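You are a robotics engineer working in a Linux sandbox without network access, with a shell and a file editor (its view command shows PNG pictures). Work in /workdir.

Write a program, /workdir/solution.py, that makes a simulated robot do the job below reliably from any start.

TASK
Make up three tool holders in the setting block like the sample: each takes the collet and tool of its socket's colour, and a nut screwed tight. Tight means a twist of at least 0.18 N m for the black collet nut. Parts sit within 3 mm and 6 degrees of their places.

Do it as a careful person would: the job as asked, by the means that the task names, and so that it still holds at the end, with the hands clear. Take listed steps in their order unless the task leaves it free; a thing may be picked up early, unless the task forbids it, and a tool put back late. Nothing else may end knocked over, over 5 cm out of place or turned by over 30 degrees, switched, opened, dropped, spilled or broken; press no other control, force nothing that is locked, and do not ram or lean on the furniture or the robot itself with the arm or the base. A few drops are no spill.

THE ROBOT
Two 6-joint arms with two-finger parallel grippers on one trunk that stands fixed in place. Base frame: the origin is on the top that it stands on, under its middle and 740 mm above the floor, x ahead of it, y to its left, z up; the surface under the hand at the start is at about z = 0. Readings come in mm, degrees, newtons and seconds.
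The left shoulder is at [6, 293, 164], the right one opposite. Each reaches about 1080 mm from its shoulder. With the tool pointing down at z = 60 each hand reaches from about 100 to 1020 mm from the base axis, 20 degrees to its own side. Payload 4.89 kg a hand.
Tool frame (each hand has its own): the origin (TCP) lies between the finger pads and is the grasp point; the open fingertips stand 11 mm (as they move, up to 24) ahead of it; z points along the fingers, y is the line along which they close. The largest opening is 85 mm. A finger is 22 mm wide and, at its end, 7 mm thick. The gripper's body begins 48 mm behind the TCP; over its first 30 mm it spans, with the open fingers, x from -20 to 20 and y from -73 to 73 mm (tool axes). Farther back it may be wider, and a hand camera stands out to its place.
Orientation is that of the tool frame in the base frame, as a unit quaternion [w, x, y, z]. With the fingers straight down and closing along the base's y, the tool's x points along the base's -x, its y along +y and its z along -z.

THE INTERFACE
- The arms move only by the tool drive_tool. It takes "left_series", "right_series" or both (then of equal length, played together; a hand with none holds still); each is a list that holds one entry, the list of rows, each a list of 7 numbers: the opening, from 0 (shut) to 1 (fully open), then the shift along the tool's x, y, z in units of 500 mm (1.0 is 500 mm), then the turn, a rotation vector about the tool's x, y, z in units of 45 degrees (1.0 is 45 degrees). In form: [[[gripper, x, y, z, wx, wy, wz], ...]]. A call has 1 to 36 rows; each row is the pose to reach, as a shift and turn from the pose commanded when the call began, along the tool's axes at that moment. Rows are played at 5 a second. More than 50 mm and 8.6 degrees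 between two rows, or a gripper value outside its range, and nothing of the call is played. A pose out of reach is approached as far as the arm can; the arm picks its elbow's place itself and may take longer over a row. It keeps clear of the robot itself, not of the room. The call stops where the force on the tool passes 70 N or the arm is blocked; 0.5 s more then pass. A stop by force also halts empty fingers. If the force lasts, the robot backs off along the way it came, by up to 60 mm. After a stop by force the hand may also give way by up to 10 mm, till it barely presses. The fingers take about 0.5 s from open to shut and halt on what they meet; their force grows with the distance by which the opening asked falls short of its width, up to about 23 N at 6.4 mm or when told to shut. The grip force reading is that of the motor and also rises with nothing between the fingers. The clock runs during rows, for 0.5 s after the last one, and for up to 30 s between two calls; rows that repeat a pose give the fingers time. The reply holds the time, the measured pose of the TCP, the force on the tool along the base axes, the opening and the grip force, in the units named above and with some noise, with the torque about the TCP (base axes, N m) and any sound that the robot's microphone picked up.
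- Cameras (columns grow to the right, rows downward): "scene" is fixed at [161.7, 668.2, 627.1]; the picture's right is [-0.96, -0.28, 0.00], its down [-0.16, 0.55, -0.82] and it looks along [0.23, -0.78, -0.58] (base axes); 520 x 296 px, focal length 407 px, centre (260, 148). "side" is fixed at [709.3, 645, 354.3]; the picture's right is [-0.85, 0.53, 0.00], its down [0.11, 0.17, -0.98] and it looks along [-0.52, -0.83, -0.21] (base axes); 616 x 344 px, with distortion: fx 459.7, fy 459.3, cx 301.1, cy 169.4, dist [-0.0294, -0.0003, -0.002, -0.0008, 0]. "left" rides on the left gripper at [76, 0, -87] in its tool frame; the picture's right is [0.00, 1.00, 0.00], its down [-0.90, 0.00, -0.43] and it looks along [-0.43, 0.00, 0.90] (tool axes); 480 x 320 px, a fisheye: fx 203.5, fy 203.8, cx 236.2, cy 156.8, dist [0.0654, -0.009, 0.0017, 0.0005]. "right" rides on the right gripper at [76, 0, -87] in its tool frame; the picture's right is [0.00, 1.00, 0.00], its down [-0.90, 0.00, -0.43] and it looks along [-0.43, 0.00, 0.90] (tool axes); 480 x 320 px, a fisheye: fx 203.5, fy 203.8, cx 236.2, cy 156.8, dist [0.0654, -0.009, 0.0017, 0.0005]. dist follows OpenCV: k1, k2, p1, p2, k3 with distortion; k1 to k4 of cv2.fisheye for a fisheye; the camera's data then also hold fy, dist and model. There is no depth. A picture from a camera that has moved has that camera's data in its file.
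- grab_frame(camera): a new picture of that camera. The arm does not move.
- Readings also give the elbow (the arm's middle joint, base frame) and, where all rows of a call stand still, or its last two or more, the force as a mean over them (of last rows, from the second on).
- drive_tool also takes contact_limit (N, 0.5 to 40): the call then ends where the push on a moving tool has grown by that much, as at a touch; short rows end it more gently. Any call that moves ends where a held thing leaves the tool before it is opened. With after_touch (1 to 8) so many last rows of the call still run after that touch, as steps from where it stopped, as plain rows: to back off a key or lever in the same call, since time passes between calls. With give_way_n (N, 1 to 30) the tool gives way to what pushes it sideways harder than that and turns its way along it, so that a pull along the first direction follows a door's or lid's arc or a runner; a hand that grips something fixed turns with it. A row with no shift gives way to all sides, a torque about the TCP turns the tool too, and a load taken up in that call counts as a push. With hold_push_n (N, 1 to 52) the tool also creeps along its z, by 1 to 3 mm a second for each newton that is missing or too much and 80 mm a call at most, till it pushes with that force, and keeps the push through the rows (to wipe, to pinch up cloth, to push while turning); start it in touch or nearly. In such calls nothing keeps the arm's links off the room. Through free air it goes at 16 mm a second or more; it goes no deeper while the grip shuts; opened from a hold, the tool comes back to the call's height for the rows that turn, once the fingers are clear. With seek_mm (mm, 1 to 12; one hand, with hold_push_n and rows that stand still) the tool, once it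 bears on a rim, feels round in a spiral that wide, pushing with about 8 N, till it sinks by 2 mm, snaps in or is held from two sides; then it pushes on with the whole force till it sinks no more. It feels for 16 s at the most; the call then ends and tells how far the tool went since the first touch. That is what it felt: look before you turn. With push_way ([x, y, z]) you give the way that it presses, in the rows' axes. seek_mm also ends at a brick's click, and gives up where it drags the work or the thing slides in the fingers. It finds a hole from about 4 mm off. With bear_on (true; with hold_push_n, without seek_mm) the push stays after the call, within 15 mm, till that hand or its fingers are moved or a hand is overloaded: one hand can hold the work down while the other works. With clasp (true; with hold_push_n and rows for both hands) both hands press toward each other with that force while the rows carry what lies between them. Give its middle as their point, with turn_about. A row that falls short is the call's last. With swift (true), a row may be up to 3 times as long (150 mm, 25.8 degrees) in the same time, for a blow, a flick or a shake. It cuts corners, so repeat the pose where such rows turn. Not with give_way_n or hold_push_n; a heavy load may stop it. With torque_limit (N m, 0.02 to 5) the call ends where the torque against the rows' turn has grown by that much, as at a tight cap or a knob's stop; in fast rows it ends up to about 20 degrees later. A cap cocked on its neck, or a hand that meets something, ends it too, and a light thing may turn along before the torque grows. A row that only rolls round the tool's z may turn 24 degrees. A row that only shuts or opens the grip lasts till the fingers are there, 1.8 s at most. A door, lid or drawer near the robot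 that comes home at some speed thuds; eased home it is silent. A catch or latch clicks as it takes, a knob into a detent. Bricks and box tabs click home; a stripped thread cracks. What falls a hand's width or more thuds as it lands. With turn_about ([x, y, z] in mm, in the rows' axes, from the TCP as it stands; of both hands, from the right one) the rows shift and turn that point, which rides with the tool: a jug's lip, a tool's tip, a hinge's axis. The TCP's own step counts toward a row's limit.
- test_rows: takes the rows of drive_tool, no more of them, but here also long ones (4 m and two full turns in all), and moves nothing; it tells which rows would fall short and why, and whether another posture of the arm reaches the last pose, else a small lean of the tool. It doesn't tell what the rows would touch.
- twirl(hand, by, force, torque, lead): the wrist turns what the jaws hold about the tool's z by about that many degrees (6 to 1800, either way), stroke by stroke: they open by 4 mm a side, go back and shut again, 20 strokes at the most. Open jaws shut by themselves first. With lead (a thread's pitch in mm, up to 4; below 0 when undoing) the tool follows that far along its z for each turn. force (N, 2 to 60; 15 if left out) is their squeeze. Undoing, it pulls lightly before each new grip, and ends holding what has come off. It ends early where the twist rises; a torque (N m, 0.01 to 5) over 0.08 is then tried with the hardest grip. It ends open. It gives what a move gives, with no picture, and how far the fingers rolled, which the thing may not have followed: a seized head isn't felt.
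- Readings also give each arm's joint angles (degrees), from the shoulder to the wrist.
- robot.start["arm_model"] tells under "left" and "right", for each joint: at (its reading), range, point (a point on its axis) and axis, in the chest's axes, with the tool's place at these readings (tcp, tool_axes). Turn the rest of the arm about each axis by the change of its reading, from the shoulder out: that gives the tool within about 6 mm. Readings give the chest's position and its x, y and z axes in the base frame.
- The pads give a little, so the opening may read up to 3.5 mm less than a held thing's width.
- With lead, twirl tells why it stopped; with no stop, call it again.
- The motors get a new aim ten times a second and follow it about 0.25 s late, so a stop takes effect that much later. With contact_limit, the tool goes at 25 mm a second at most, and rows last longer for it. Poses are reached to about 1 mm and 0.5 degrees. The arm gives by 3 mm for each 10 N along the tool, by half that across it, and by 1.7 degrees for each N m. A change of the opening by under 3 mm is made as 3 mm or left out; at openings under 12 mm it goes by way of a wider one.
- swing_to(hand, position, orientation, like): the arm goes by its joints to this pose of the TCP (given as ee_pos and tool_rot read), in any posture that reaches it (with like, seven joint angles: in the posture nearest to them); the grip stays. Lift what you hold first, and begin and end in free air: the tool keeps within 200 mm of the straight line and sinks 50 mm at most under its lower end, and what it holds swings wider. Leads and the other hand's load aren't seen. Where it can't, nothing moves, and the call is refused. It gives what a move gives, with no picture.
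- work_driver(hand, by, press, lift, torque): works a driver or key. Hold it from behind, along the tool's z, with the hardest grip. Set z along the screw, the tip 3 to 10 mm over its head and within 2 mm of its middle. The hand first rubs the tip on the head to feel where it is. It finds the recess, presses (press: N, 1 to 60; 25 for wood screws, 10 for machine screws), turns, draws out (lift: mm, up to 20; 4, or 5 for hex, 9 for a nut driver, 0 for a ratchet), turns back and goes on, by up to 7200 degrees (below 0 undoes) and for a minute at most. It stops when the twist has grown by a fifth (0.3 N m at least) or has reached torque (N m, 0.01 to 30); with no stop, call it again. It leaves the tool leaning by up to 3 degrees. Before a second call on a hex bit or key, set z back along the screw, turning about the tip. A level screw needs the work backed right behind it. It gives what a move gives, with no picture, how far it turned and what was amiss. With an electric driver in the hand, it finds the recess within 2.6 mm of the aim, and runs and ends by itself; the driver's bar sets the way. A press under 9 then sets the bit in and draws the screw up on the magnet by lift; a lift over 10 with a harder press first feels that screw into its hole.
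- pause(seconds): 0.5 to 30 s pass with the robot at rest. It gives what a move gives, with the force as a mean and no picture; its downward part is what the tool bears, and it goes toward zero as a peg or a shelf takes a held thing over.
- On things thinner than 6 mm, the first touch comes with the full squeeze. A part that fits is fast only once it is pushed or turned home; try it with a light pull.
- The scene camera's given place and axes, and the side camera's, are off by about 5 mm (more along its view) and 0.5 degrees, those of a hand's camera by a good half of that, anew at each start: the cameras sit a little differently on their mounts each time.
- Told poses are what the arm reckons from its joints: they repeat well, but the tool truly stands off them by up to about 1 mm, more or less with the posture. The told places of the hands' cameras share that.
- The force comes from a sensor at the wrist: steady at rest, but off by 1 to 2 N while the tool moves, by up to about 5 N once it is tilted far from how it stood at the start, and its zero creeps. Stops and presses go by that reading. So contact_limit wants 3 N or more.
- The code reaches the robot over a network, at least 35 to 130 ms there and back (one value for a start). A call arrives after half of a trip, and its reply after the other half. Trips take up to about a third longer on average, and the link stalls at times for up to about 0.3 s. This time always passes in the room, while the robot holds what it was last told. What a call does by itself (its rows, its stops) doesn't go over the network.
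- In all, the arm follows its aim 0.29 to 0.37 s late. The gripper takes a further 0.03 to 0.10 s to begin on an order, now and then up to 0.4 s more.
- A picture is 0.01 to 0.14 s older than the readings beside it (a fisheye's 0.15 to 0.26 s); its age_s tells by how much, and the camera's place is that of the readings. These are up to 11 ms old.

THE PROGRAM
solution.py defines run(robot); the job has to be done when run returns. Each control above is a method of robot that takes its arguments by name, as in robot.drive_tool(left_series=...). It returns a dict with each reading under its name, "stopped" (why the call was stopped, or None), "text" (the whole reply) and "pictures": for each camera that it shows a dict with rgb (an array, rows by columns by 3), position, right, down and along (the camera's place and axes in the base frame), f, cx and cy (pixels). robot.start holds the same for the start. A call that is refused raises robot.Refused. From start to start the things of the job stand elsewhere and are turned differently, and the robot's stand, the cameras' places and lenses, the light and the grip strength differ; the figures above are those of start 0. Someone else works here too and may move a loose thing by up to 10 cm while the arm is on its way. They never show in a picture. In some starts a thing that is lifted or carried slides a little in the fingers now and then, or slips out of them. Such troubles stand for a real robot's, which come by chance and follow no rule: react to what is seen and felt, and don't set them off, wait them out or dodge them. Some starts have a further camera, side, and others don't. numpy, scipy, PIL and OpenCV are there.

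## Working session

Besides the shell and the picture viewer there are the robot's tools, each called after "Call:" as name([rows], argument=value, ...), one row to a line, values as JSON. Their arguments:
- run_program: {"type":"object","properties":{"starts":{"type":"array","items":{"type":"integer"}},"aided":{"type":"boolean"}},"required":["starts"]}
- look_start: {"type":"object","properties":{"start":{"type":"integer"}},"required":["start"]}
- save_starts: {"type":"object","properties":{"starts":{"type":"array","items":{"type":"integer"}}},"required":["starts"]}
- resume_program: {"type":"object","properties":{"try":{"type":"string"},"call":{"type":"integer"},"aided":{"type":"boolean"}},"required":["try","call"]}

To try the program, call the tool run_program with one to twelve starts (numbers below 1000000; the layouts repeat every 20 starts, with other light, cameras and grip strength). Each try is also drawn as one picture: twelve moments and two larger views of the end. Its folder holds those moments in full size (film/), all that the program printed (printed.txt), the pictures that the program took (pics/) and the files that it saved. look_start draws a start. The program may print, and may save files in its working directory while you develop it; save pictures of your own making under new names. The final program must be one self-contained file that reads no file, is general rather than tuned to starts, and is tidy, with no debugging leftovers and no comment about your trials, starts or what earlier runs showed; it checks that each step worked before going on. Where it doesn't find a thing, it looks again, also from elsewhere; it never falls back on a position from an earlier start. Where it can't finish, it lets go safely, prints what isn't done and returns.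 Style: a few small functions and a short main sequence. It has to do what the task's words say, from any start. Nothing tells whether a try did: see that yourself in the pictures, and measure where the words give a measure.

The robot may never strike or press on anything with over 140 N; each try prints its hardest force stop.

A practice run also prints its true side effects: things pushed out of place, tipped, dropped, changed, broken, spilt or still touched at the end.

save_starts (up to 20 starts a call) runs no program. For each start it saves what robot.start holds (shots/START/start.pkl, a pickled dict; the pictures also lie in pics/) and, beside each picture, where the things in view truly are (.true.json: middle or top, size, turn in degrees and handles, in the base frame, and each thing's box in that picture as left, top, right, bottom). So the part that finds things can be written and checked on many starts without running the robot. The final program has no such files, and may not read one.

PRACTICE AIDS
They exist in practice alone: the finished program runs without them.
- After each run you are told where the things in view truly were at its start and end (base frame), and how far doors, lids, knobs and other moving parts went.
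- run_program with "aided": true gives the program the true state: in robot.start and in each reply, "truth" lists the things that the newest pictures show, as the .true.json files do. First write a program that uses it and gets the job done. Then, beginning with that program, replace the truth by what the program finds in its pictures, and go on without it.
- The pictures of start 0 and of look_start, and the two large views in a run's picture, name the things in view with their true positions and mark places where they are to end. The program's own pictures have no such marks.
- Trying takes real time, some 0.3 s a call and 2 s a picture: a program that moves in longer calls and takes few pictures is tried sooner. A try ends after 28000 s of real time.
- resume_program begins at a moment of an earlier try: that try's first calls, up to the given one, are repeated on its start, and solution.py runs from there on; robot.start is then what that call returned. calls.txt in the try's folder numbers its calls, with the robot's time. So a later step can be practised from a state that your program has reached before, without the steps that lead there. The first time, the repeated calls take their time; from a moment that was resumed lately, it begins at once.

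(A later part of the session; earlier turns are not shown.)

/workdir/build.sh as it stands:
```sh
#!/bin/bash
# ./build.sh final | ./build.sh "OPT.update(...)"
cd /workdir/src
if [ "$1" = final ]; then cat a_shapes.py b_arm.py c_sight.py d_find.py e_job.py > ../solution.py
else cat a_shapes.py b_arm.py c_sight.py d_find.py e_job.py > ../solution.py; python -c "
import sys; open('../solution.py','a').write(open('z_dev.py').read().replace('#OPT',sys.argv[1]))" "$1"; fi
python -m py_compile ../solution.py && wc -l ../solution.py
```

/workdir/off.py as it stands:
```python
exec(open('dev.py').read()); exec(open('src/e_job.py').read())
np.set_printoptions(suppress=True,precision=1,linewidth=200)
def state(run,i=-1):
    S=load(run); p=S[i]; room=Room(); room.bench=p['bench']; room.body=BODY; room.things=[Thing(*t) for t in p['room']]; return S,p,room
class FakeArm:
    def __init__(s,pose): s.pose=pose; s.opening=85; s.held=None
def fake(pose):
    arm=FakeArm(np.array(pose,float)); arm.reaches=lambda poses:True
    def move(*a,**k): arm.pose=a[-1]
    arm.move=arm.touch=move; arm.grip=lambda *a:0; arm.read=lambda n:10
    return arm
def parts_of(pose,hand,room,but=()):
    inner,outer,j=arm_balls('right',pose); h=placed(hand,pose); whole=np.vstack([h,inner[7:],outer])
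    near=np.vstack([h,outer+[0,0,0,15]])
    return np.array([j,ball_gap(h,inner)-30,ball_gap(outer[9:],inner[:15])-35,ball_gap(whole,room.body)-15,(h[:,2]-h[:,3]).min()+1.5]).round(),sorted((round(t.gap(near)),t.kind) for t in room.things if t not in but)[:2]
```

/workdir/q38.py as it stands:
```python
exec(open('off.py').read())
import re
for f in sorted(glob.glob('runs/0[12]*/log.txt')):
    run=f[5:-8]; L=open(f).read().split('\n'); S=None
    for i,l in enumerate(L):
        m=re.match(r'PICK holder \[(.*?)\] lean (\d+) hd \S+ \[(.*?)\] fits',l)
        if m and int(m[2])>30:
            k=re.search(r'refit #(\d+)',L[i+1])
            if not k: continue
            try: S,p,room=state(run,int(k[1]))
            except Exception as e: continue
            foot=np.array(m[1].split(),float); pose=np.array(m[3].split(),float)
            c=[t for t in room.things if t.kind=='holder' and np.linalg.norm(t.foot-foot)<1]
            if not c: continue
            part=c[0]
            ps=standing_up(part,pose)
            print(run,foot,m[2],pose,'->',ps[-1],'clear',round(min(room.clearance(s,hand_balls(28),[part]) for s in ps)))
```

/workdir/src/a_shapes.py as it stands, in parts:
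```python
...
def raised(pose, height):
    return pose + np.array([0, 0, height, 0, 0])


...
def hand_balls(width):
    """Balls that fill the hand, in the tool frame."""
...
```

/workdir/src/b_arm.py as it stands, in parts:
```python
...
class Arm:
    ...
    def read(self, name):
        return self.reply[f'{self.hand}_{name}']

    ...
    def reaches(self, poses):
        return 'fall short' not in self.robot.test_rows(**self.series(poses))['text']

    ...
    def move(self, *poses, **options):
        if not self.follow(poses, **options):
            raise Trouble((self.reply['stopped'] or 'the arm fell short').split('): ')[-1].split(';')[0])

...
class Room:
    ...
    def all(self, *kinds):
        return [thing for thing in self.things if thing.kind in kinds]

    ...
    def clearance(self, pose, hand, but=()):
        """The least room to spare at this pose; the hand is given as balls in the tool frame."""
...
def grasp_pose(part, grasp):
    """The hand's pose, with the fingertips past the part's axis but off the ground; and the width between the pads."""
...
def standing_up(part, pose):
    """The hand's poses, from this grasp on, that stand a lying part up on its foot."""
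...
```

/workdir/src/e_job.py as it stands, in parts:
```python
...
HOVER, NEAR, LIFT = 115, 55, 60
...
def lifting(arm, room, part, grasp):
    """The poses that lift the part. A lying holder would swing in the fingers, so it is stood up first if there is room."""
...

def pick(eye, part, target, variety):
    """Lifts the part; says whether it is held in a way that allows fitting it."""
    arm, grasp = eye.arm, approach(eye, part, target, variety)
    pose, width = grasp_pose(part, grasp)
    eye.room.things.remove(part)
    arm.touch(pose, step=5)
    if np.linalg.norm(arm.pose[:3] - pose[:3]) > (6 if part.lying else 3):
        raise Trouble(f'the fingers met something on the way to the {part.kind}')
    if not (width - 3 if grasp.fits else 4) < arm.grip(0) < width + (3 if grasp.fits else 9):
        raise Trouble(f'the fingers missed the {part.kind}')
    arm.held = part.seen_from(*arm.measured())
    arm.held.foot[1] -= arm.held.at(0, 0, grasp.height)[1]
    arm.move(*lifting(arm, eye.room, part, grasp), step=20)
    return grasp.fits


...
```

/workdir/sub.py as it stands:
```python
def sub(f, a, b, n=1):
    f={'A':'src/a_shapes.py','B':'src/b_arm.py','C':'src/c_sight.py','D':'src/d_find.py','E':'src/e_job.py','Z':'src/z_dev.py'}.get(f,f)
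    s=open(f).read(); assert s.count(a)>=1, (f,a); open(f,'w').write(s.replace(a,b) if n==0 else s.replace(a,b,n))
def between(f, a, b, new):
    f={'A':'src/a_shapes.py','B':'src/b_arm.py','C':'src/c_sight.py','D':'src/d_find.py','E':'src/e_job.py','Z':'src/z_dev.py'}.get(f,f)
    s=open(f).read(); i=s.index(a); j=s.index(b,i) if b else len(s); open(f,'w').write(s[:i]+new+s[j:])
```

```bash
cd /workdir; cat > /tmp/p3.py <<'EOF'
exec(open('sub.py').read())
between('E','def lifting','def can_deliver','''def lifting(arm, room, part, grasp):
    """The poses that lift the part. A lying holder would swing in the fingers, so it is first stood up as far as there is room."""
    def is_clear(step):
        poses = [step, raised(step, LIFT)]
        return all(room.clearance(pose, hand_balls(width), [part]) > 0 for pose in poses) and arm.reaches(poses)

    start, width = grasp_pose(part, grasp)
    steps = standing_up(part, start) if part.kind == 'holder' and part.lying and grasp.fits else []
    steps = list(itertools.takewhile(is_clear, steps))
    return [*steps, raised([start, *steps][-1], LIFT)]


''')
EOF
python /tmp/p3.py; sed -i 's/^            print(run,foot.*/            cl=[min(room.clearance(q,hand_balls(28),[part]) for q in (s,raised(s,60)))>0 for s in ps]; n=(cl+[False]).index(False); print(run,foot,m[2],pose[3:],n,"lean left",round(part.lean*(1-n\/8)))/' q38.py; python q38.py 2>&1 | awk '!s[$1]++' | head -40
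```

```text
023_start280 [186.8  16.7  18.8] 92 [-63.1  40.1] 8 lean left 0
023_start287 [209.3  34.9   5.4] 70 [301.8 -24.9] 8 lean left 0
023_start289 [482.  156.7   6.9] 73 [-122.1   27.9] 0 lean left 73
023_start291 [164.4  -0.1   6.8] 67 [-1.  22.5] 3 lean left 42
023_start292 [ 499.2 -165.     7. ] 68 [  5.3 -15.7] 5 lean left 25
023_start293 [ 492.9 -248.8    5.7] 67 [302.8 -21.7] 8 lean left 0
023_start296 [413.6 174.7   7.3] 68 [299.8 -29.8] 8 lean left 0
023_start298 [ 230.2 -292.6   17.4] 89 [-55.4  43.8] 1 lean left 78
023_start299 [ 476.4 -431.3   17.8] 91 [209.4 -38.5] 7 lean left 11
024_start300 [189.1 -19.2  18.5] 90 [62.4 45.3] 7 lean left 11
024_start303 [372.6   8.2   6.8] 68 [253.4 -22.8] 8 lean left 0
024_start304 [410.7 -28.5   6.8] 69 [-120.    23.7] 7 lean left 9
024_start305 [   5.9 -196.3   20.9] 90 [ 7.4 44.8] 3 lean left 56
024_start308 [ 341.  -262.8    5.7] 67 [ 4.4 22.2] 5 lean left 25
024_start310 [525.8 178.9  22. ] 91 [-71.3  38.9] 7 lean left 11
024_start314 [310.7 138.2  22. ] 90 [-10.4  44.9] 8 lean left 0
```

```bash
cd /workdir; cat > /tmp/p3.py <<'EOF'
exec(open('sub.py').read())
between('E','def lifting','def can_deliver','')
sub('E','def pick(','''def lift(arm, room, steps):
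    """Goes through the steps as far as there is room, and from there straight up."""
    def is_clear(step):
        poses = [step, raised(step, LIFT)]
        return all(room.clearance(pose, hand_balls(arm.read('grip_width'))) > 0 for pose in poses) and arm.reaches(poses)

    way = [arm.pose, *itertools.takewhile(is_clear, steps)]
    arm.move(*way, raised(way[-1], LIFT), step=20)


def pick(''')
sub('E','    arm.move(*lifting(arm, eye.room, part, grasp), step=20)',"    top_heavy = part.kind == 'holder' and part.lying and grasp.fits\n    lift(arm, eye.room, standing_up(part, arm.pose) if top_heavy else [])")
sub('E','top_heavy','would_swing',0)
EOF
python /tmp/p3.py; sed -n '/^def lift/,/^# ---/p' src/e_job.py; ./build.sh "OPT.update(twirl=False, kinds=('holder',), drop=1.0, held=True)"
```

```text
def lift(arm, room, steps):
    """Goes through the steps as far as there is room, and from there straight up."""
    def is_clear(step):
        poses = [step, raised(step, LIFT)]
        return all(room.clearance(pose, hand_balls(arm.read('grip_width'))) > 0 for pose in poses) and arm.reaches(poses)

    way = [arm.pose, *itertools.takewhile(is_clear, steps)]
    arm.move(*way, raised(way[-1], LIFT), step=20)


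def pick(eye, part, target, variety):
    """Lifts the part; says whether it is held in a way that allows fitting it."""
    arm, grasp = eye.arm, approach(eye, part, target, variety)
    pose, width = grasp_pose(part, grasp)
    eye.room.things.remove(part)
    arm.touch(pose, step=5)
    if np.linalg.norm(arm.pose[:3] - pose[:3]) > (6 if part.lying else 3):
        raise Trouble(f'the fingers met something on the way to the {part.kind}')
    if not (width - 3 if grasp.fits else 4) < arm.grip(0) < width + (3 if grasp.fits else 9):
        raise Trouble(f'the fingers missed the {part.kind}')
    arm.held = part.seen_from(*arm.measured())
    arm.held.foot[1] -= arm.held.at(0, 0, grasp.height)[1]
    would_swing = part.kind == 'holder' and part.lying and grasp.fits
    lift(arm, eye.room, standing_up(part, arm.pose) if would_swing else [])
    return grasp.fits


# ---------------------------------------------------------------- putting down
1371 ../solution.py
```

Call:
run_program(starts=[320,328,340,348,321,324,325,330,333,334,336,339], aided=true)

```text
start 320: the program ran to its end; ended at 566 s after 466 calls; force stops 0; side effects: none; picture: runs/025_start320/film.png
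truly, at the start (base frame, mm): tool holder middle [158.0, -120.0, 37.0], turned -144.0 degrees; red collet middle [199.0, -239.0, 17.0], turned -118.0 degrees; red-banded drill middle [254.0, -472.0, 48.0], turned -107.0 degrees; tool holder middle [212.0, 118.0, 37.0], turned 57.0 degrees; blue collet middle [408.0, -137.0, 17.0], turned 36.0 degrees; blue-banded reamer middle [240.0, -520.0, 45.0], turned -107.0 degrees; tool holder middle [424.0, 32.0, 21.0], turned 42.0 degrees; yellow collet middle [257.0, -336.0, 17.0], turned 100.0 degrees; yellow-banded tap middle [269.0, -424.0, 42.0], turned -107.0 degrees; black collet nut middle [412.0, -465.0, 12.0], turned -139.0 degrees; black collet nut middle [473.0, -315.0, 12.0], turned 98.0 degrees; black collet nut middle [429.0, -8.0, 12.0], turned -95.0 degrees; finished sample chuck middle [570.0, -180.0, 82.0], turned -90.0 degrees; lid middle [660.0, 320.0, 153.0], turned -90.0 degrees; holder rack middle [372.0, 133.0, 20.0], turned -106.0 degrees; penetrating oil can middle [660.0, 320.0, 81.0], turned -90.0 degrees
truly, at the end (base frame, mm): tool holder middle [300.0, -180.0, 45.0], turned -90.0 degrees; red collet middle [199.0, -239.0, 17.0], turned -118.0 degrees; red-banded drill middle [254.0, -472.0, 48.0], turned -107.0 degrees; tool holder middle [300.0, -252.0, 45.0], turned 90.0 degrees; blue collet middle [408.0, -137.0, 17.0], turned 36.0 degrees; blue-banded reamer middle [240.0, -520.0, 45.0], turned -107.0 degrees; tool holder middle [300.0, -108.0, 45.0], turned -89.0 degrees; yellow collet middle [257.0, -336.0, 17.0], turned 100.0 degrees; yellow-banded tap middle [269.0, -424.0, 42.0], turned -107.0 degrees; black collet nut middle [412.0, -465.0, 12.0], turned -139.0 degrees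; black collet nut middle [473.0, -315.0, 12.0], turned 98.0 degrees; black collet nut middle [429.0, -8.0, 12.0], turned -95.0 degrees; holder rack middle [372.0, 133.0, 20.0], turned -106.0 degrees; finished sample chuck middle [570.0, -180.0, 82.0], turned -90.0 degrees; tool stand middle [230.0, -464.0, 11.0], turned -107.0 degrees
3 retries All three tool holders are made up and tight.  drift 2.3 real 1194

start 328: the program ran to its end; ended at 810 s after 607 calls; force stops 0; side effects: none; picture: runs/025_start328/film.png
truly, at the start (base frame, mm): tool holder middle [163.0, 54.0, 37.0], turned -162.0 degrees; red collet middle [426.0, -323.0, 17.0], turned 175.0 degrees; red-banded drill middle [433.0, -446.0, 48.0], turned -74.0 degrees; tool holder middle [548.0, -52.0, 37.0], turned -118.0 degrees; blue collet middle [227.0, -186.0, 17.0], turned -129.0 degrees; blue-banded reamer middle [447.0, -494.0, 45.0], turned -74.0 degrees; tool holder middle [376.0, -261.0, 21.0], turned -121.0 degrees; yellow collet middle [423.0, -149.0, 17.0], turned -101.0 degrees; yellow-banded tap middle [419.0, -398.0, 42.0], turned -74.0 degrees; black collet nut middle [485.0, 15.0, 12.0], turned -75.0 degrees; black collet nut middle [293.0, -436.0, 12.0], turned 172.0 degrees; black collet nut middle [240.0, -579.0, 12.0], turned -98.0 degrees; lid middle [660.0, 320.0, 153.0], turned -90.0 degrees; finished sample chuck middle [570.0, -180.0, 82.0], turned -90.0 degrees; tool stand middle [409.0, -453.0, 11.0], turned -74.0 degrees; holder rack middle [330.0, 90.0, 20.0], turned -90.0 degrees
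truly, at the end (base frame, mm): tool holder middle [300.0, -252.0, 45.0], turned 90.0 degrees; red collet middle [485.0, -345.0, 17.0], turned -43.0 degrees; red-banded drill middle [433.0, -446.0, 48.0], turned -74.0 degrees; tool holder middle [300.0, -180.0, 45.0], turned 90.0 degrees; blue collet middle [227.0, -186.0, 17.0], turned -129.0 degrees; blue-banded reamer middle [447.0, -494.0, 45.0], turned -74.0 degrees; tool holder middle [300.0, -108.0, 45.0], turned -91.0 degrees; yellow collet middle [513.0, -136.0, 10.0], turned -74.0 degrees; yellow-banded tap middle [419.0, -398.0, 42.0], turned -74.0 degrees; black collet nut middle [485.0, 15.0, 12.0], turned -75.0 degrees; black collet nut middle [293.0, -436.0, 12.0], turned 172.0 degrees; black collet nut middle [240.0, -579.0, 12.0], turned -98.0 degrees; holder rack middle [330.0, 90.0, 20.0], turned -90.0 degrees; finished sample chuck middle [570.0, -180.0, 82.0], turned -90.0 degrees; tool stand middle [409.0, -453.0, 11.0], turned -74.0 degrees
4 retries All three tool holders are made up and tight.  drift 2.8 real 1480

start 340: the program ran to its end; ended at 1183 s after 1053 calls; force stops 0; side effects: none; picture: runs/025_start340/film.png
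truly, at the start (base frame, mm): tool holder middle [158.0, -120.0, 37.0], turned -144.0 degrees; red collet middle [199.0, -239.0, 17.0], turned -118.0 degrees; red-banded drill middle [254.0, -472.0, 48.0], turned -107.0 degrees; tool holder middle [212.0, 118.0, 37.0], turned 57.0 degrees; blue collet middle [408.0, -137.0, 17.0], turned 36.0 degrees; blue-banded reamer middle [240.0, -520.0, 45.0], turned -107.0 degrees; tool holder middle [424.0, 32.0, 21.0], turned 42.0 degrees; yellow collet middle [257.0, -336.0, 17.0], turned 100.0 degrees; yellow-banded tap middle [269.0, -424.0, 42.0], turned -107.0 degrees; black collet nut middle [412.0, -465.0, 12.0], turned -139.0 degrees; black collet nut middle [473.0, -315.0, 12.0], turned 98.0 degrees; black collet nut middle [429.0, -8.0, 12.0], turned -95.0 degrees; finished sample chuck middle [570.0, -180.0, 82.0], turned -90.0 degrees; lid middle [660.0, 320.0, 153.0], turned -90.0 degrees; holder rack middle [372.0, 133.0, 20.0], turned -106.0 degrees; penetrating oil can middle [660.0, 320.0, 81.0], turned -90.0 degrees
truly, at the end (base frame, mm): tool holder middle [300.0, -252.0, 45.0], turned -90.0 degrees; red collet middle [199.0, -239.0, 17.0], turned -118.0 degrees; red-banded drill middle [254.0, -472.0, 48.0], turned -107.0 degrees; tool holder middle [300.0, -180.0, 45.0], turned 91.0 degrees; blue collet middle [408.0, -137.0, 17.0], turned 36.0 degrees; blue-banded reamer middle [240.0, -520.0, 45.0], turned -107.0 degrees; tool holder middle [300.0, -108.0, 45.0], turned 91.0 degrees; yellow collet middle [257.0, -336.0, 17.0], turned 100.0 degrees; yellow-banded tap middle [269.0, -424.0, 42.0], turned -107.0 degrees; black collet nut middle [412.0, -465.0, 12.0], turned -139.0 degrees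; black collet nut middle [473.0, -315.0, 12.0], turned 98.0 degrees; black collet nut middle [429.0, -9.0, 12.0], turned -95.0 degrees; holder rack middle [372.0, 133.0, 20.0], turned -106.0 degrees; finished sample chuck middle [570.0, -180.0, 82.0], turned -90.0 degrees; tool stand middle [230.0, -464.0, 11.0], turned -107.0 degrees
4 retries All three tool holders are made up and tight.  drift 3.3 real 1928

start 348: the program ran to its end; ended at 676 s after 522 calls; force stops 0; side effects: none; picture: runs/025_start348/film.png
truly, at the start (base frame, mm): tool holder middle [163.0, 54.0, 37.0], turned -162.0 degrees; red collet middle [426.0, -323.0, 17.0], turned 175.0 degrees; red-banded drill middle [433.0, -446.0, 48.0], turned -74.0 degrees; tool holder middle [548.0, -52.0, 37.0], turned -118.0 degrees; blue collet middle [227.0, -186.0, 17.0], turned -129.0 degrees; blue-banded reamer middle [447.0, -494.0, 45.0], turned -74.0 degrees; tool holder middle [376.0, -261.0, 21.0], turned -121.0 degrees; yellow collet middle [423.0, -149.0, 17.0], turned -101.0 degrees; yellow-banded tap middle [419.0, -398.0, 42.0], turned -74.0 degrees; black collet nut middle [485.0, 15.0, 12.0], turned -75.0 degrees; black collet nut middle [293.0, -436.0, 12.0], turned 172.0 degrees; black collet nut middle [240.0, -579.0, 12.0], turned -98.0 degrees; lid middle [660.0, 320.0, 153.0], turned -90.0 degrees; tool stand middle [409.0, -453.0, 11.0], turned -74.0 degrees; finished sample chuck middle [570.0, -180.0, 82.0], turned -90.0 degrees; penetrating oil can middle [660.0, 320.0, 81.0], turned -90.0 degrees
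truly, at the end (base frame, mm): tool holder middle [300.0, -252.0, 45.0], turned -91.0 degrees; red collet middle [426.0, -323.0, 17.0], turned 175.0 degrees; red-banded drill middle [433.0, -446.0, 48.0], turned -74.0 degrees; tool holder middle [300.0, -108.0, 45.0], turned -89.0 degrees; blue collet middle [227.0, -186.0, 17.0], turned -129.0 degrees; blue-banded reamer middle [447.0, -494.0, 45.0], turned -74.0 degrees; tool holder middle [300.0, -180.0, 45.0], turned 90.0 degrees; yellow collet middle [423.0, -149.0, 17.0], turned -101.0 degrees; yellow-banded tap middle [419.0, -398.0, 42.0], turned -74.0 degrees; black collet nut middle [485.0, 15.0, 12.0], turned -75.0 degrees; black collet nut middle [293.0, -436.0, 12.0], turned 172.0 degrees; black collet nut middle [240.0, -579.0, 12.0], turned -98.0 degrees; holder rack middle [330.0, 90.0, 20.0], turned -90.0 degrees; finished sample chuck middle [570.0, -180.0, 82.0], turned -90.0 degrees; tool stand middle [409.0, -453.0, 11.0], turned -74.0 degrees
3 retries All three tool holders are made up and tight.  drift 2.0 real 1348

start 321: the program ran to its end; ended at 1068 s after 917 calls; force stops 0; side effects: none; picture: runs/025_start321/film.png
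truly, at the start (base frame, mm): tool holder middle [342.0, 381.0, 37.0], turned 148.0 degrees; red collet middle [56.0, -284.0, 17.0], turned 79.0 degrees; red-banded drill middle [272.0, -228.0, 48.0], turned -106.0 degrees; tool holder middle [268.0, 194.0, 37.0], turned -83.0 degrees; blue collet middle [129.0, -84.0, 17.0], turned 179.0 degrees; blue-banded reamer middle [259.0, -276.0, 45.0], turned -106.0 degrees; tool holder middle [346.0, 80.0, 37.0], turned 46.0 degrees; yellow collet middle [440.0, -126.0, 17.0], turned 142.0 degrees; yellow-banded tap middle [286.0, -180.0, 42.0], turned -106.0 degrees; black collet nut middle [337.0, 279.0, 12.0], turned -82.0 degrees; black collet nut middle [151.0, 296.0, 12.0], turned 132.0 degrees; black collet nut middle [312.0, -16.0, 12.0], turned 21.0 degrees; lid middle [560.0, 570.0, 153.0], turned -90.0 degrees; finished sample chuck middle [470.0, 70.0, 82.0], turned -90.0 degrees; penetrating oil can middle [560.0, 570.0, 81.0], turned -90.0 degrees
truly, at the end (base frame, mm): tool holder middle [200.0, 142.0, 45.0], turned 90.0 degrees; red collet middle [56.0, -284.0, 17.0], turned 79.0 degrees; red-banded drill middle [272.0, -228.0, 48.0], turned -106.0 degrees; tool holder middle [200.0, -2.0, 45.0], turned -92.0 degrees; blue collet middle [129.0, -84.0, 17.0], turned 179.0 degrees; blue-banded reamer middle [259.0, -276.0, 45.0], turned -106.0 degrees; tool holder middle [200.0, 70.0, 45.0], turned 88.0 degrees; yellow collet middle [440.0, -126.0, 17.0], turned 142.0 degrees; yellow-banded tap middle [286.0, -180.0, 42.0], turned -106.0 degrees; black collet nut middle [363.0, 264.0, 12.0], turned -74.0 degrees; black collet nut middle [151.0, 296.0, 12.0], turned 132.0 degrees; black collet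 nut middle [312.0, -16.0, 12.0], turned 21.0 degrees; holder rack middle [229.0, 340.0, 20.0], turned -91.0 degrees; finished sample chuck middle [470.0, 70.0, 82.0], turned -90.0 degrees; tool stand middle [248.0, -221.0, 11.0], turned -106.0 degrees
13 retries All three tool holders are made up and tight.  drift 2.2 real 1757

start 324: the program ran to its end; ended at 391 s after 325 calls; force stops 0; side effects: none; picture: runs/025_start324/film.png
truly, at the start (base frame, mm): tool holder middle [326.0, 207.0, 37.0], turned -60.0 degrees; red collet middle [361.0, -426.0, 17.0], turned -28.0 degrees; red-banded drill middle [303.0, -416.0, 48.0], turned -89.0 degrees; tool holder middle [76.0, -118.0, 37.0], turned 146.0 degrees; blue collet middle [181.0, -198.0, 17.0], turned 150.0 degrees; blue-banded reamer middle [304.0, -466.0, 45.0], turned -89.0 degrees; tool holder middle [354.0, 55.0, 37.0], turned -169.0 degrees; yellow collet middle [225.0, -529.0, 17.0], turned 22.0 degrees; yellow-banded tap middle [303.0, -366.0, 42.0], turned -89.0 degrees; black collet nut middle [398.0, -170.0, 12.0], turned 34.0 degrees; black collet nut middle [381.0, -287.0, 12.0], turned -161.0 degrees; black collet nut middle [310.0, -210.0, 12.0], turned 109.0 degrees; lid middle [610.0, 320.0, 153.0], turned -90.0 degrees; penetrating oil can middle [610.0, 320.0, 81.0], turned -90.0 degrees; finished sample chuck middle [520.0, -180.0, 82.0], turned -90.0 degrees; tool stand middle [278.0, -416.0, 11.0], turned -89.0 degrees
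truly, at the end (base frame, mm): tool holder middle [250.0, -180.0, 45.0], turned -90.0 degrees; red collet middle [361.0, -426.0, 17.0], turned -28.0 degrees; red-banded drill middle [303.0, -416.0, 48.0], turned -89.0 degrees; tool holder middle [250.0, -108.0, 45.0], turned -89.0 degrees; blue collet middle [181.0, -198.0, 17.0], turned 150.0 degrees; blue-banded reamer middle [304.0, -466.0, 45.0], turned -89.0 degrees; tool holder middle [250.0, -252.0, 45.0], turned -88.0 degrees; yellow collet middle [225.0, -529.0, 17.0], turned 22.0 degrees; yellow-banded tap middle [303.0, -366.0, 42.0], turned -89.0 degrees; black collet nut middle [398.0, -170.0, 12.0], turned 34.0 degrees; black collet nut middle [381.0, -287.0, 12.0], turned -161.0 degrees; black collet nut middle [310.0, -210.0, 12.0], turned 109.0 degrees; holder rack middle [280.0, 90.0, 20.0], turned -90.0 degrees; finished sample chuck middle [520.0, -180.0, 82.0], turned -90.0 degrees; tool stand middle [278.0, -416.0, 11.0], turned -89.0 degrees
3 retries All three tool holders are made up and tight.  drift 2.7 real 1018

start 325: the program ran to its end; ended at 586 s after 454 calls; force stops 0; side effects: none; picture: runs/025_start325/film.png
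truly, at the start (base frame, mm): tool holder middle [496.0, 16.0, 37.0], turned -14.0 degrees; red collet middle [384.0, -80.0, 17.0], turned -35.0 degrees; red-banded drill middle [401.0, -422.0, 48.0], turned -101.0 degrees; tool holder middle [219.0, 214.0, 37.0], turned 155.0 degrees; blue collet middle [343.0, -206.0, 17.0], turned -147.0 degrees; blue-banded reamer middle [391.0, -471.0, 45.0], turned -101.0 degrees; tool holder middle [241.0, -142.0, 37.0], turned 19.0 degrees; yellow collet middle [549.0, -347.0, 17.0], turned -163.0 degrees; yellow-banded tap middle [410.0, -373.0, 42.0], turned -101.0 degrees; black collet nut middle [553.0, 103.0, 12.0], turned -6.0 degrees; black collet nut middle [132.0, -265.0, 12.0], turned 69.0 degrees; black collet nut middle [451.0, -107.0, 12.0], turned -159.0 degrees; lid middle [660.0, 370.0, 153.0], turned -90.0 degrees; penetrating oil can middle [660.0, 370.0, 81.0], turned -90.0 degrees; finished sample chuck middle [570.0, -130.0, 82.0], turned -90.0 degrees; holder rack middle [330.0, 140.0, 20.0], turned -90.0 degrees
truly, at the end (base frame, mm): tool holder middle [300.0, -203.0, 45.0], turned 91.0 degrees; red collet middle [384.0, -80.0, 17.0], turned -35.0 degrees; red-banded drill middle [401.0, -422.0, 48.0], turned -101.0 degrees; tool holder middle [300.0, -131.0, 45.0], turned 91.0 degrees; blue collet middle [343.0, -206.0, 17.0], turned -147.0 degrees; blue-banded reamer middle [391.0, -471.0, 45.0], turned -101.0 degrees; tool holder middle [300.0, -58.0, 45.0], turned -90.0 degrees; yellow collet middle [549.0, -347.0, 17.0], turned -163.0 degrees; yellow-banded tap middle [410.0, -373.0, 42.0], turned -101.0 degrees; black collet nut middle [553.0, 103.0, 12.0], turned -6.0 degrees; black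 collet nut middle [132.0, -265.0, 12.0], turned 69.0 degrees; black collet nut middle [451.0, -107.0, 12.0], turned -159.0 degrees; holder rack middle [345.0, 135.0, 20.0], turned -82.0 degrees; finished sample chuck middle [570.0, -130.0, 82.0], turned -90.0 degrees; tool stand middle [376.0, -418.0, 11.0], turned -101.0 degrees
3 retries All three tool holders are made up and tight.  drift 2.0 real 1171

start 330: the program ran to its end; ended at 518 s after 413 calls; force stops 0; side effects: none; picture: runs/025_start330/film.png
truly, at the start (base frame, mm): tool holder middle [163.0, -66.0, 37.0], turned 13.0 degrees; red collet middle [383.0, -335.0, 17.0], turned 14.0 degrees; red-banded drill middle [297.0, -431.0, 48.0], turned -105.0 degrees; tool holder middle [528.0, 171.0, 37.0], turned -132.0 degrees; blue collet middle [452.0, -279.0, 17.0], turned -109.0 degrees; blue-banded reamer middle [284.0, -480.0, 45.0], turned -105.0 degrees; tool holder middle [169.0, 299.0, 37.0], turned -41.0 degrees; yellow collet middle [440.0, -89.0, 17.0], turned -77.0 degrees; yellow-banded tap middle [310.0, -383.0, 42.0], turned -105.0 degrees; black collet nut middle [232.0, -62.0, 12.0], turned -70.0 degrees; black collet nut middle [186.0, -213.0, 12.0], turned -45.0 degrees; black collet nut middle [531.0, -23.0, 12.0], turned -36.0 degrees; lid middle [660.0, 370.0, 153.0], turned -90.0 degrees; finished sample chuck middle [570.0, -130.0, 82.0], turned -90.0 degrees; penetrating oil can middle [660.0, 370.0, 81.0], turned -90.0 degrees; holder rack middle [330.0, 140.0, 20.0], turned -90.0 degrees
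truly, at the end (base frame, mm): tool holder middle [300.0, -202.0, 45.0], turned -90.0 degrees; red collet middle [383.0, -335.0, 17.0], turned 14.0 degrees; red-banded drill middle [297.0, -431.0, 48.0], turned -105.0 degrees; tool holder middle [300.0, -58.0, 45.0], turned 90.0 degrees; blue collet middle [452.0, -279.0, 17.0], turned -109.0 degrees; blue-banded reamer middle [284.0, -480.0, 45.0], turned -105.0 degrees; tool holder middle [300.0, -130.0, 45.0], turned -90.0 degrees; yellow collet middle [440.0, -89.0, 17.0], turned -77.0 degrees; yellow-banded tap middle [310.0, -383.0, 42.0], turned -105.0 degrees; black collet nut middle [241.0, -48.0, 12.0], turned -66.0 degrees; black collet nut middle [186.0, -213.0, 12.0], turned -45.0 degrees; black collet nut middle [531.0, -23.0, 12.0], turned -36.0 degrees; holder rack middle [330.0, 140.0, 20.0], turned -90.0 degrees; finished sample chuck middle [570.0, -130.0, 82.0], turned -90.0 degrees; tool stand middle [273.0, -425.0, 11.0], turned -105.0 degrees
3 retries All three tool holders are made up and tight.  drift 2.3 real 1110

start 333: the program ran to its end; ended at 516 s after 403 calls; force stops 0; side effects: none; picture: runs/025_start333/film.png
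truly, at the start (base frame, mm): tool holder middle [240.0, 62.0, 37.0], turned 115.0 degrees; red collet middle [443.0, -351.0, 17.0], turned 169.0 degrees; red-banded drill middle [313.0, -435.0, 48.0], turned -105.0 degrees; tool holder middle [452.0, 0.0, 37.0], turned 119.0 degrees; blue collet middle [319.0, -11.0, 25.0], turned -173.0 degrees; blue-banded reamer middle [300.0, -483.0, 45.0], turned -105.0 degrees; tool holder middle [188.0, -130.0, 37.0], turned 8.0 degrees; yellow collet middle [432.0, -124.0, 17.0], turned 27.0 degrees; yellow-banded tap middle [326.0, -386.0, 42.0], turned -105.0 degrees; black collet nut middle [162.0, 120.0, 12.0], turned -147.0 degrees; black collet nut middle [355.0, -287.0, 12.0], turned 34.0 degrees; black collet nut middle [223.0, -40.0, 12.0], turned -30.0 degrees; lid middle [660.0, 370.0, 153.0], turned -90.0 degrees; penetrating oil can middle [660.0, 370.0, 81.0], turned -90.0 degrees; finished sample chuck middle [570.0, -130.0, 82.0], turned -90.0 degrees; holder rack middle [330.0, 140.0, 20.0], turned -90.0 degrees
truly, at the end (base frame, mm): tool holder middle [300.0, -58.0, 45.0], turned -92.0 degrees; red collet middle [443.0, -351.0, 17.0], turned 169.0 degrees; red-banded drill middle [313.0, -435.0, 48.0], turned -105.0 degrees; tool holder middle [300.0, -202.0, 45.0], turned 90.0 degrees; blue collet middle [319.0, -11.0, 25.0], turned -173.0 degrees; blue-banded reamer middle [300.0, -483.0, 45.0], turned -105.0 degrees; tool holder middle [300.0, -130.0, 45.0], turned -89.0 degrees; yellow collet middle [432.0, -124.0, 17.0], turned 27.0 degrees; yellow-banded tap middle [326.0, -386.0, 42.0], turned -105.0 degrees; black collet nut middle [162.0, 120.0, 12.0], turned -147.0 degrees; black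 collet nut middle [355.0, -287.0, 12.0], turned 34.0 degrees; black collet nut middle [225.0, -38.0, 12.0], turned -28.0 degrees; holder rack middle [330.0, 140.0, 20.0], turned -90.0 degrees; finished sample chuck middle [570.0, -130.0, 82.0], turned -90.0 degrees; tool stand middle [289.0, -428.0, 11.0], turned -105.0 degrees
3 retries All three tool holders are made up and tight.  drift 2.9 real 1158

start 334: the program ran to its end; ended at 550 s after 409 calls; force stops 0; side effects: none; picture: runs/025_start334/film.png
truly, at the start (base frame, mm): tool holder middle [512.0, 76.0, 37.0], turned -9.0 degrees; red collet middle [405.0, -213.0, 17.0], turned -119.0 degrees; red-banded drill middle [334.0, -362.0, 48.0], turned -85.0 degrees; tool holder middle [405.0, 197.0, 37.0], turned -165.0 degrees; blue collet middle [167.0, -162.0, 17.0], turned 149.0 degrees; blue-banded reamer middle [338.0, -411.0, 45.0], turned -85.0 degrees; tool holder middle [177.0, 255.0, 37.0], turned 149.0 degrees; yellow collet middle [383.0, -140.0, 17.0], turned -48.0 degrees; yellow-banded tap middle [329.0, -312.0, 42.0], turned -85.0 degrees; black collet nut middle [160.0, -85.0, 12.0], turned -37.0 degrees; black collet nut middle [339.0, -197.0, 12.0], turned 119.0 degrees; black collet nut middle [346.0, -2.0, 12.0], turned -176.0 degrees; lid middle [610.0, 370.0, 153.0], turned -90.0 degrees; finished sample chuck middle [520.0, -130.0, 82.0], turned -90.0 degrees; penetrating oil can middle [610.0, 370.0, 81.0], turned -90.0 degrees; holder rack middle [280.0, 140.0, 20.0], turned -90.0 degrees
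truly, at the end (base frame, mm): tool holder middle [250.0, -58.0, 45.0], turned 89.0 degrees; red collet middle [405.0, -213.0, 17.0], turned -119.0 degrees; red-banded drill middle [334.0, -362.0, 48.0], turned -85.0 degrees; tool holder middle [250.0, -202.0, 45.0], turned -90.0 degrees; blue collet middle [167.0, -162.0, 17.0], turned 149.0 degrees; blue-banded reamer middle [338.0, -411.0, 45.0], turned -85.0 degrees; tool holder middle [250.0, -130.0, 45.0], turned 91.0 degrees; yellow collet middle [405.0, -160.0, 17.0], turned -115.0 degrees; yellow-banded tap middle [329.0, -312.0, 42.0], turned -85.0 degrees; black collet nut middle [160.0, -85.0, 12.0], turned -37.0 degrees; black collet nut middle [339.0, -197.0, 12.0], turned 119.0 degrees; black collet nut middle [346.0, -2.0, 12.0], turned -176.0 degrees; holder rack middle [280.0, 140.0, 20.0], turned -90.0 degrees; finished sample chuck middle [520.0, -130.0, 82.0], turned -90.0 degrees; tool stand middle [309.0, -364.0, 11.0], turned -85.0 degrees
3 retries All three tool holders are made up and tight.  drift 2.4 real 1147

start 336: the program ran to its end; ended at 564 s after 463 calls; force stops 0; side effects: none; picture: runs/025_start336/film.png
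truly, at the start (base frame, mm): tool holder middle [345.0, 226.0, 37.0], turned -89.0 degrees; red collet middle [241.0, -434.0, 17.0], turned -174.0 degrees; red-banded drill middle [268.0, -305.0, 48.0], turned -57.0 degrees; tool holder middle [149.0, -22.0, 37.0], turned -88.0 degrees; blue collet middle [21.0, -313.0, 17.0], turned -65.0 degrees; blue-banded reamer middle [295.0, -347.0, 45.0], turned -57.0 degrees; tool holder middle [396.0, 71.0, 37.0], turned -170.0 degrees; yellow collet middle [407.0, -76.0, 10.0], turned -130.0 degrees; yellow-banded tap middle [241.0, -263.0, 42.0], turned -57.0 degrees; black collet nut middle [48.0, 279.0, 12.0], turned 148.0 degrees; black collet nut middle [297.0, -162.0, 12.0], turned 87.0 degrees; black collet nut middle [289.0, -52.0, 12.0], turned -97.0 degrees; lid middle [560.0, 420.0, 153.0], turned -90.0 degrees; penetrating oil can middle [560.0, 420.0, 81.0], turned -90.0 degrees; finished sample chuck middle [470.0, -80.0, 82.0], turned -90.0 degrees
truly, at the end (base frame, mm): tool holder middle [200.0, -8.0, 45.0], turned 91.0 degrees; red collet middle [241.0, -434.0, 17.0], turned -174.0 degrees; red-banded drill middle [268.0, -305.0, 48.0], turned -57.0 degrees; tool holder middle [200.0, -80.0, 45.0], turned -90.0 degrees; blue collet middle [21.0, -313.0, 17.0], turned -65.0 degrees; blue-banded reamer middle [295.0, -347.0, 45.0], turned -57.0 degrees; tool holder middle [200.0, -152.0, 45.0], turned -89.0 degrees; yellow collet middle [407.0, -76.0, 10.0], turned -130.0 degrees; yellow-banded tap middle [241.0, -263.0, 42.0], turned -57.0 degrees; black collet nut middle [48.0, 279.0, 12.0], turned 148.0 degrees; black collet nut middle [303.0, -163.0, 12.0], turned 86.0 degrees; black collet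 nut middle [289.0, -52.0, 12.0], turned -97.0 degrees; holder rack middle [230.0, 193.0, 20.0], turned -90.0 degrees; finished sample chuck middle [470.0, -80.0, 82.0], turned -90.0 degrees; tool stand middle [247.0, -318.0, 11.0], turned -57.0 degrees
3 retries All three tool holders are made up and tight.  drift 2.3 real 1166

start 339: the program ran to its end; ended at 549 s after 416 calls; force stops 0; side effects: none; picture: runs/025_start339/film.png
truly, at the start (base frame, mm): tool holder middle [404.0, 190.0, 37.0], turned -96.0 degrees; red collet middle [412.0, -309.0, 17.0], turned 31.0 degrees; red-banded drill middle [264.0, -401.0, 48.0], turned -82.0 degrees; tool holder middle [250.0, 56.0, 37.0], turned 148.0 degrees; blue collet middle [392.0, -465.0, 17.0], turned -140.0 degrees; blue-banded reamer middle [271.0, -451.0, 45.0], turned -82.0 degrees; tool holder middle [222.0, -172.0, 37.0], turned -126.0 degrees; yellow collet middle [416.0, -155.0, 17.0], turned 41.0 degrees; yellow-banded tap middle [257.0, -352.0, 42.0], turned -82.0 degrees; black collet nut middle [422.0, -49.0, 12.0], turned 0.0 degrees; black collet nut middle [500.0, -7.0, 12.0], turned 123.0 degrees; black collet nut middle [556.0, -268.0, 12.0], turned 0.0 degrees; finished sample chuck middle [570.0, -130.0, 82.0], turned -90.0 degrees; lid middle [660.0, 370.0, 153.0], turned -90.0 degrees; penetrating oil can middle [660.0, 370.0, 81.0], turned -90.0 degrees; holder rack middle [330.0, 140.0, 20.0], turned -90.0 degrees
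truly, at the end (base frame, mm): tool holder middle [300.0, -130.0, 45.0], turned 91.0 degrees; red collet middle [412.0, -309.0, 17.0], turned 31.0 degrees; red-banded drill middle [264.0, -401.0, 48.0], turned -82.0 degrees; tool holder middle [300.0, -202.0, 45.0], turned -89.0 degrees; blue collet middle [392.0, -465.0, 17.0], turned -140.0 degrees; blue-banded reamer middle [271.0, -451.0, 45.0], turned -82.0 degrees; tool holder middle [300.0, -58.0, 45.0], turned -89.0 degrees; yellow collet middle [416.0, -155.0, 17.0], turned 41.0 degrees; yellow-banded tap middle [257.0, -352.0, 42.0], turned -82.0 degrees; black collet nut middle [422.0, -49.0, 12.0], turned 0.0 degrees; black collet nut middle [500.0, -7.0, 12.0], turned 123.0 degrees; black collet nut middle [556.0, -268.0, 12.0], turned 0.0 degrees; holder rack middle [330.0, 140.0, 20.0], turned -90.0 degrees; finished sample chuck middle [570.0, -130.0, 82.0], turned -90.0 degrees; tool stand middle [239.0, -405.0, 11.0], turned -82.0 degrees
3 retries All three tool holders are made up and tight.  drift 1.6 real 1204
```

```bash
cd /workdir; df -h . | tail -1; grep -h "held" runs/025*/log.txt | cut -c1-90; grep -v "refit\|new \|FIX" runs/025_start321/log.txt | cut -c1-170 | head -70
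```

```text
/dev/vda        252G  6.3G   75G   8% /
   STOP it sank and bears again, or is held from at [299.6 -251.6 82.4 -55.8 -0.5] aim [30
   held  [err [-0.1 -0.2 0.6] true tilt 3 yaw -91.0] way [-2.2 -7.6 -6.1]
   STOP it sank and bears again, or is held from at [301.4 -171.3 82.6 -104.8 -53.1] aim [
   STOP it sank and bears again, or is held from at [299.3 -107.8 82.5 -103.2 0.1] aim [30
   STOP it sank and bears again, or is held from at [200.5 -2.6 82.4 -81.4 0.9] aim [199.1
   held  [err [0.0 -1.0 -0.7] true tilt 5 yaw 89.0] way [-0.7 7.8 -6.2]
   STOP the held thing left the tool; the comman at [193.9 129.8 173.0 68.8 -54.5] aim [19
Trying again: the held thing left the tool
   held  [err [-0.2 1.0 -0.7] true tilt 1 yaw 68.0] way [7.4 -3.0 -6.0]
   STOP it sank and bears again, or is held from at [189.3 143.9 88.0 -22.1 -53.3] aim [18
   STOP it sank and bears again, or is held from at [201.8 142.1 100.4 37.8 0.2] aim [199.
   STOP it sank and bears again, or is held from at [248.8 -253.0 82.5 -10.7 0.2] aim [249
   held  [err [-1.7 -0.6 0.5] true tilt 3 yaw -88.0] way [-7.6 -0.2 -6.5]
   STOP it sank and bears again, or is held from at [298.5 -203.3 82.9 15.1 -0.8] aim [299
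   held  [err [-1.9 -1.6 -0.2] true tilt 2 yaw 90.0] way [-4.5 -5.3 -7.2]
   STOP it sank and bears again, or is held from at [305.8 -124.9 84.6 50.0 43.7] aim [306
   held  [err [-1.6 0.5 0.8] true tilt 3 yaw -90.0] way [-7.5 -0.1 -6.6]
   STOP it sank and bears again, or is held from at [298.7 -252.5 82.5 -135.0 0.5] aim [30
   STOP the held thing left the tool; the comman at [364.5 -262.2 135.7 5.1 -20.3] aim [36
Trying again: the held thing left the tool
   held  [err [0.4 -0.3 -0.6] true tilt 5 yaw 85.0] way [-6.8 0.6 -7.3]
   STOP it sank and bears again, or is held from at [309.9 -181.4 83.0 -4.3 42.1] aim [309
   held  [err [-0.0 0.3 -0.5] true tilt 1 yaw -90.0] way [-2.7 -5.3 -8.0]
   held  [err [2.4 2.8 -1.0] true tilt 8 yaw -89.0] way [-4.9 -5.0 -7.1]
   STOP it sank and bears again, or is held from at [305.8 -196.4 85.4 45.4 45.5] aim [303
   held  [err [0.5 -1.3 0.7] true tilt 8 yaw 16.0] way [2.1 -6.9 -6.9]
   STOP it sank and bears again, or is held from at [293.5 -46.4 90.0 -73.4 -47.5] aim [29
   STOP it sank and bears again, or is held from at [299.5 -201.5 82.7 -89.0 -0.7] aim [29
   held  [err [0.2 -0.4 -0.7] true tilt 1 yaw -89.0] way [-1.7 -6.8 -7.1]
   held  [err [-0.1 1.4 0.4] true tilt 3 yaw -92.0] way [-0.5 6.0 -8.0]
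   STOP it sank and bears again, or is held from at [300.7 -64.8 84.6 -81.1 35.8] aim [300
   STOP it sank and bears again, or is held from at [254.6 -138.9 90.5 -49.9 34.8] aim [25
   held  [err [0.6 -1.6 -1.6] true tilt 7 yaw 20.0] way [2.5 -6.8 -6.9]
   held  [err [-0.7 0.2 -1.2] true tilt 2 yaw -91.0] way [7.2 -0.1 -7.0]
   STOP it sank and bears again, or is held from at [190.0 -79.0 82.2 -0.3 -46.1] aim [187
   held  [err [-1.4 -0.1 -1.3] true tilt 5 yaw 90.0] way [2.6 -5.5 -7.9]
   STOP it sank and bears again, or is held from at [300.7 -201.1 82.5 33.6 0.3] aim [301.
   held  [err [0.7 0.4 -0.6] true tilt 1 yaw 72.0] way [-6.6 2.1 -7.2]
   held  [err [1.4 -0.2 0.8] true tilt 3 yaw -89.0] way [7.9 0.2 -6.1]
   held  [err [-0.1 -1.5 0.5] true tilt 5 yaw 9.0] way [1.3 -7.7 -6.2]
   STOP it sank and bears again, or is held from at [301.0 -179.7 82.3 -31.1 -0.1] aim [29
   STOP the held thing left the tool; the comman at [555.6 138.7 107.9 -59.9 45.5] aim [55
Trying again: the held thing left the tool
   held  [err [1.8 -0.4 3.0] true tilt 2 yaw 90.0] way [7.2 -0.4 -7.0]
   STOP it sank and bears again, or is held from at [293.1 -106.5 88.8 -4.6 -47.4] aim [29
   held  [err [1.4 -1.2 2.3] true tilt 5 yaw 56.0] way [5.8 -3.9 -7.2]
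   STOP it sank and bears again, or is held from at [291.4 -177.3 92.0 -36.6 -44.2] aim [2
   held  [err [1.5 -1.5 0.7] true tilt 6 yaw -142.0] way [4.4 -5.6 -7.0]
STOCK #11 12 views, real 322 gone [] missing []
PICK holder [344.9 80.2 -0.1] lean 0 hd 131 [344.9 80.2 74.2 285.0 0.0] fits open 45.96 t 102.6 real 24
DROP holder [258.1 39.3 155.1 -50.1 -27.3]
Trying again: dropped on purpose
   inspect #16 False holder [198.9 -1.8 6.3] lean 0 hd 3 m -0.44  [err [-69.1 -65.8 22.0] true tilt 67 yaw 85.0]
STOCK #16 3 views, real 4 gone [] missing []
PICK holder [267.4 194.1 0.0] lean 0 hd 96 [267.4 194.1 74.2 285.0 0.0] fits open 45.98 t 157.7 real 3
   insert holder [198.8 -1.0 84.1 -82.1 0.0] call 124
   STOP the force on the tool changed by as much at [199.1 -0.1 87.8 -82.2 -0.1] aim [199.3 -1.3 84.1 -82.1 0.0] F [2.4 -0.4 -2.8] w 27.5 t 179.1 call 127
   STOP it sank and bears again, or is held from at [200.5 -2.6 82.4 -81.4 0.9] aim [199.1 -0.1 87.8 -82.2 -0.1] F [0.9 -0.8 -2.4] w 27.5 t 189.2 call 128
      in True [1.7 -1.6 -1.7 0.7 0.9]
PICK holder [340.9 381.1 0.5] lean 0 hd -31 [340.9 381.1 74.8 285.0 0.0] fits open 46.0 t 196.2 real 3
DROP holder [288.6 277.9 146.8 -33.1 18.1]
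Trying again: dropped on purpose
STOCK #27 3 views, real 9 gone ['nut [336.7 279.2 -1.0] lean 0 hd 0'] missing []
PICK holder [272.3 29.8 6.2] lean 67 hd 98 [262.9 94.4 44.7 278.3 -22.1] fits open 35.98 t 253.6 real 5
   STOP the force on the tool changed by as much at [263.4 99.5 56.9 -81.7 -22.1] aim [262.9 94.7 45.2 -81.8 -22.1] F [2.7 -1.3 -0.1] w 36.1 t 260.7 call 189
Trying again: the fingers met something on the way to the holder
   inspect #34 False holder [198.8 70.2 17.5] lean 0 hd -132 m -0.36  [err [-1.2 72.2 9.3] true tilt 0 yaw -92.0]
STOCK #34 2 views, real 1 gone [] missing []
PICK holder [272.3 29.7 6.1] lean 67 hd 98 [262.8 94.3 44.6 98.3 22.1] fits open 35.87 t 298.9 real 7
   STOP the force on the tool changed by as much at [262.9 99.1 57.5 -261.5 22.1] aim [262.0 94.5 45.6 -261.3 22.1] F [1.7 -1.1 0.9] w 35.6 t 305.7 call 235
Trying again: the fingers met something on the way to the holder
   inspect #42 False holder [198.8 70.2 6.9] lean 0 hd 1 m -0.44  [err [-1.2 72.2 -1.3] true tilt 0 yaw -92.0]
STOCK #42 3 views, real 2 gone [] missing []
PICK holder [272.3 29.8 6.8] lean 68 hd 99 [262.5 94.8 44.6 278.6 -22.8] fits open 35.88 t 342.7 real 4
   STOP the force on the tool changed by as much at [262.0 100.2 58.6 -82.0 -22.8] aim [262.9 94.9 45.5 -81.9 -22.8] F [1.8 -2.1 0.7] w 35.6 t 349.6 call 273
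Trying again: the fingers met something on the way to the holder
   inspect #49 False holder [198.8 70.2 15.3] lean 0 hd -151 m -0.38  [err [-1.2 72.2 7.1] true tilt 0 yaw -92.0]
STOCK #49 2 views, real 1 gone [] missing []
PICK holder [272.4 29.8 6.8] lean 68 hd 98 [262.8 94.6 44.9 278.4 -22.5] fits open 35.88 t 384.3 real 4
   STOP the force on the tool changed by as much at [261.9 100.6 59.6 -81.4 -22.8] aim [262.9 94.6 45.1 -81.8 -22.5] F [1.6 -1.8 1.2] w 36.1 t 391.1 call 319
Trying again: the fingers met something on the way to the holder
   inspect #56 False holder [198.8 70.2 17.4] lean 0 hd -131 m -0.38  [err [-1.2 72.2 9.2] true tilt 0 yaw -92.0]
STOCK #56 2 views, real 2 gone [] missing []
PICK holder [272.6 29.8 6.6] lean 68 hd 99 [262.8 93.0 45.1 98.8 15.6] fits open 35.93 t 429.4 real 6
   STOP the force on the tool changed by as much at [262.6 97.0 58.2 -261.2 15.7] aim [262.3 93.0 45.5 -260.9 15.6] F [1.9 -1.2 0.5] w 35.6 t 436.2 call 365
Trying again: the fingers met something on the way to the holder
   inspect #64 False holder [198.8 70.2 7.9] lean 0 hd -5 m -0.44  [err [-1.2 72.2 -0.4] true tilt 0 yaw -92.0]
STOCK #64 3 views, real 2 gone [] missing []
PICK holder [272.2 29.5 6.8] lean 68 hd 98 [262.6 94.5 44.5 278.4 -22.8] fits open 35.87 t 472.6 real 5
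   STOP the force on the tool changed by as much at [263.4 98.3 52.0 -81.7 -22.7] aim [262.8 94.8 45.1 -81.5 -22.8] F [1.0 -1.0 0.7] w 35.6 t 479.9 call 403
Trying again: the fingers met something on the way to the holder
   inspect #71 False holder [198.8 70.2 17.0] lean 0 hd -138 m -0.36  [err [-1.2 72.2 8.8] true tilt 0 yaw -92.0]
STOCK #71 2 views, real 1 gone [] missing []
PICK holder [272.2 29.5 6.3] lean 68 hd 98 [262.9 97.2 41.4 97.8 37.8] fits open 35.9 t 517.4 real 6
   STOP the force on the tool changed by as much at [261.0 110.2 59.2 -261.5 37.8] aim [261.9 97.1 43.0 -261.5 37.8] F [1.5 -1.2 1.9] w 36.3 t 523.8 call 449
Trying again: the fingers met something on the way to the holder
   inspect #79 False holder [198.8 70.2 8.4] lean 0 hd -175 m -0.44  [err [-1.2 72.2 0.1] true tilt 0 yaw -92.0]
STOCK #79 3 views, real 2 gone [] missing []
PICK holder [272.2 29.7 6.4] lean 67 hd 98 [263.2 92.8 45.2 278.2 -15.3] fits open 35.88 t 561.0 real 4
   held  [err [0.0 -1.0 -0.7] true tilt 5 yaw 89.0] way [-0.7 7.8 -6.2]
   insert holder [200.0 58.6 82.5 -84.6 51.8] call 502
   STOP the force on the tool changed by as much at [200.7 57.9 86.3 -84.7 51.9] aim [200.0 58.6 82.5 -84.6 51.8] F [2.4 2.2 -4.6] w 27.5 t 583.0 call 504
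      in True [1.7 2.4 -2.7 4.3 1.6]
PICK holder [297.8 323.9 19.0] lean 91 hd 8 [338.2 329.4 32.9 7.7 15.0] MOVING [36.8 7.0 0.0 15.0 0.0] open 60.47 t 624.0 real 4
   STOP the force on the tool changed by as much at [549.1 199.7 36.3 -240.3 -8.9] aim [550.0 200.0 32.1 -240.0 -9.0] F [0.8 -0.2 -4.3] w 44.0 t 644.5 call 543
   SET DOWN at [549.1 199.7 96.3 -240.3 -8.9]
STOCK #92 3 views, real 3 gone [] missing []
PICK holder [561.7 175.2 18.9] lean 92 hd 120 [544.0 205.5 33.1 300.4 -30.0] MOVING [26.5 5.0 180.0 -30.0 0.0] open 60.6 t 683.6 real 4
   SET DOWN at [550.0 200.0 90.8 -60.0 -6.0]
STOCK #100 3 views, real 2 gone [] missing []
PICK holder [562.2 176.9 5.4] lean 71 hd 119 [530.4 234.6 40.4 298.8 -18.7] fits open 46.0 t 743.2 real 3
DROP holder [569.1 166.9 133.4 -59.8 53.3]
   STOP the arm was blocked (hand on something o at [563.1 166.5 135.2 -59.5 53.3] aim [569.1 166.9 163.4 -59.8 53.3] F [2.1 2.4 -0.4] w 35.6 t 757.9 call 644
Trying again: dropped on purpose
   STOP the arm was blocked (hand on something o at [558.9 166.1 148.5 -59.6 53.4] aim [563.1 166.5 195.2 -59.5 53.3] F [1.4 2.0 -1.4] w 47.5 t 760.0 call 646
Trying again: the arm was blocked (hand on something outside)
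   STOP the arm was blocked; the commanded pose  at [549.5 158.4 206.9 -56.1 52.4] aim [579.2 107.8 164.6 102.2 2.3] F [1.2 1.6 -1.4] w 85.1 t 764.1 call 654
Trying again: the arm was blocked
```

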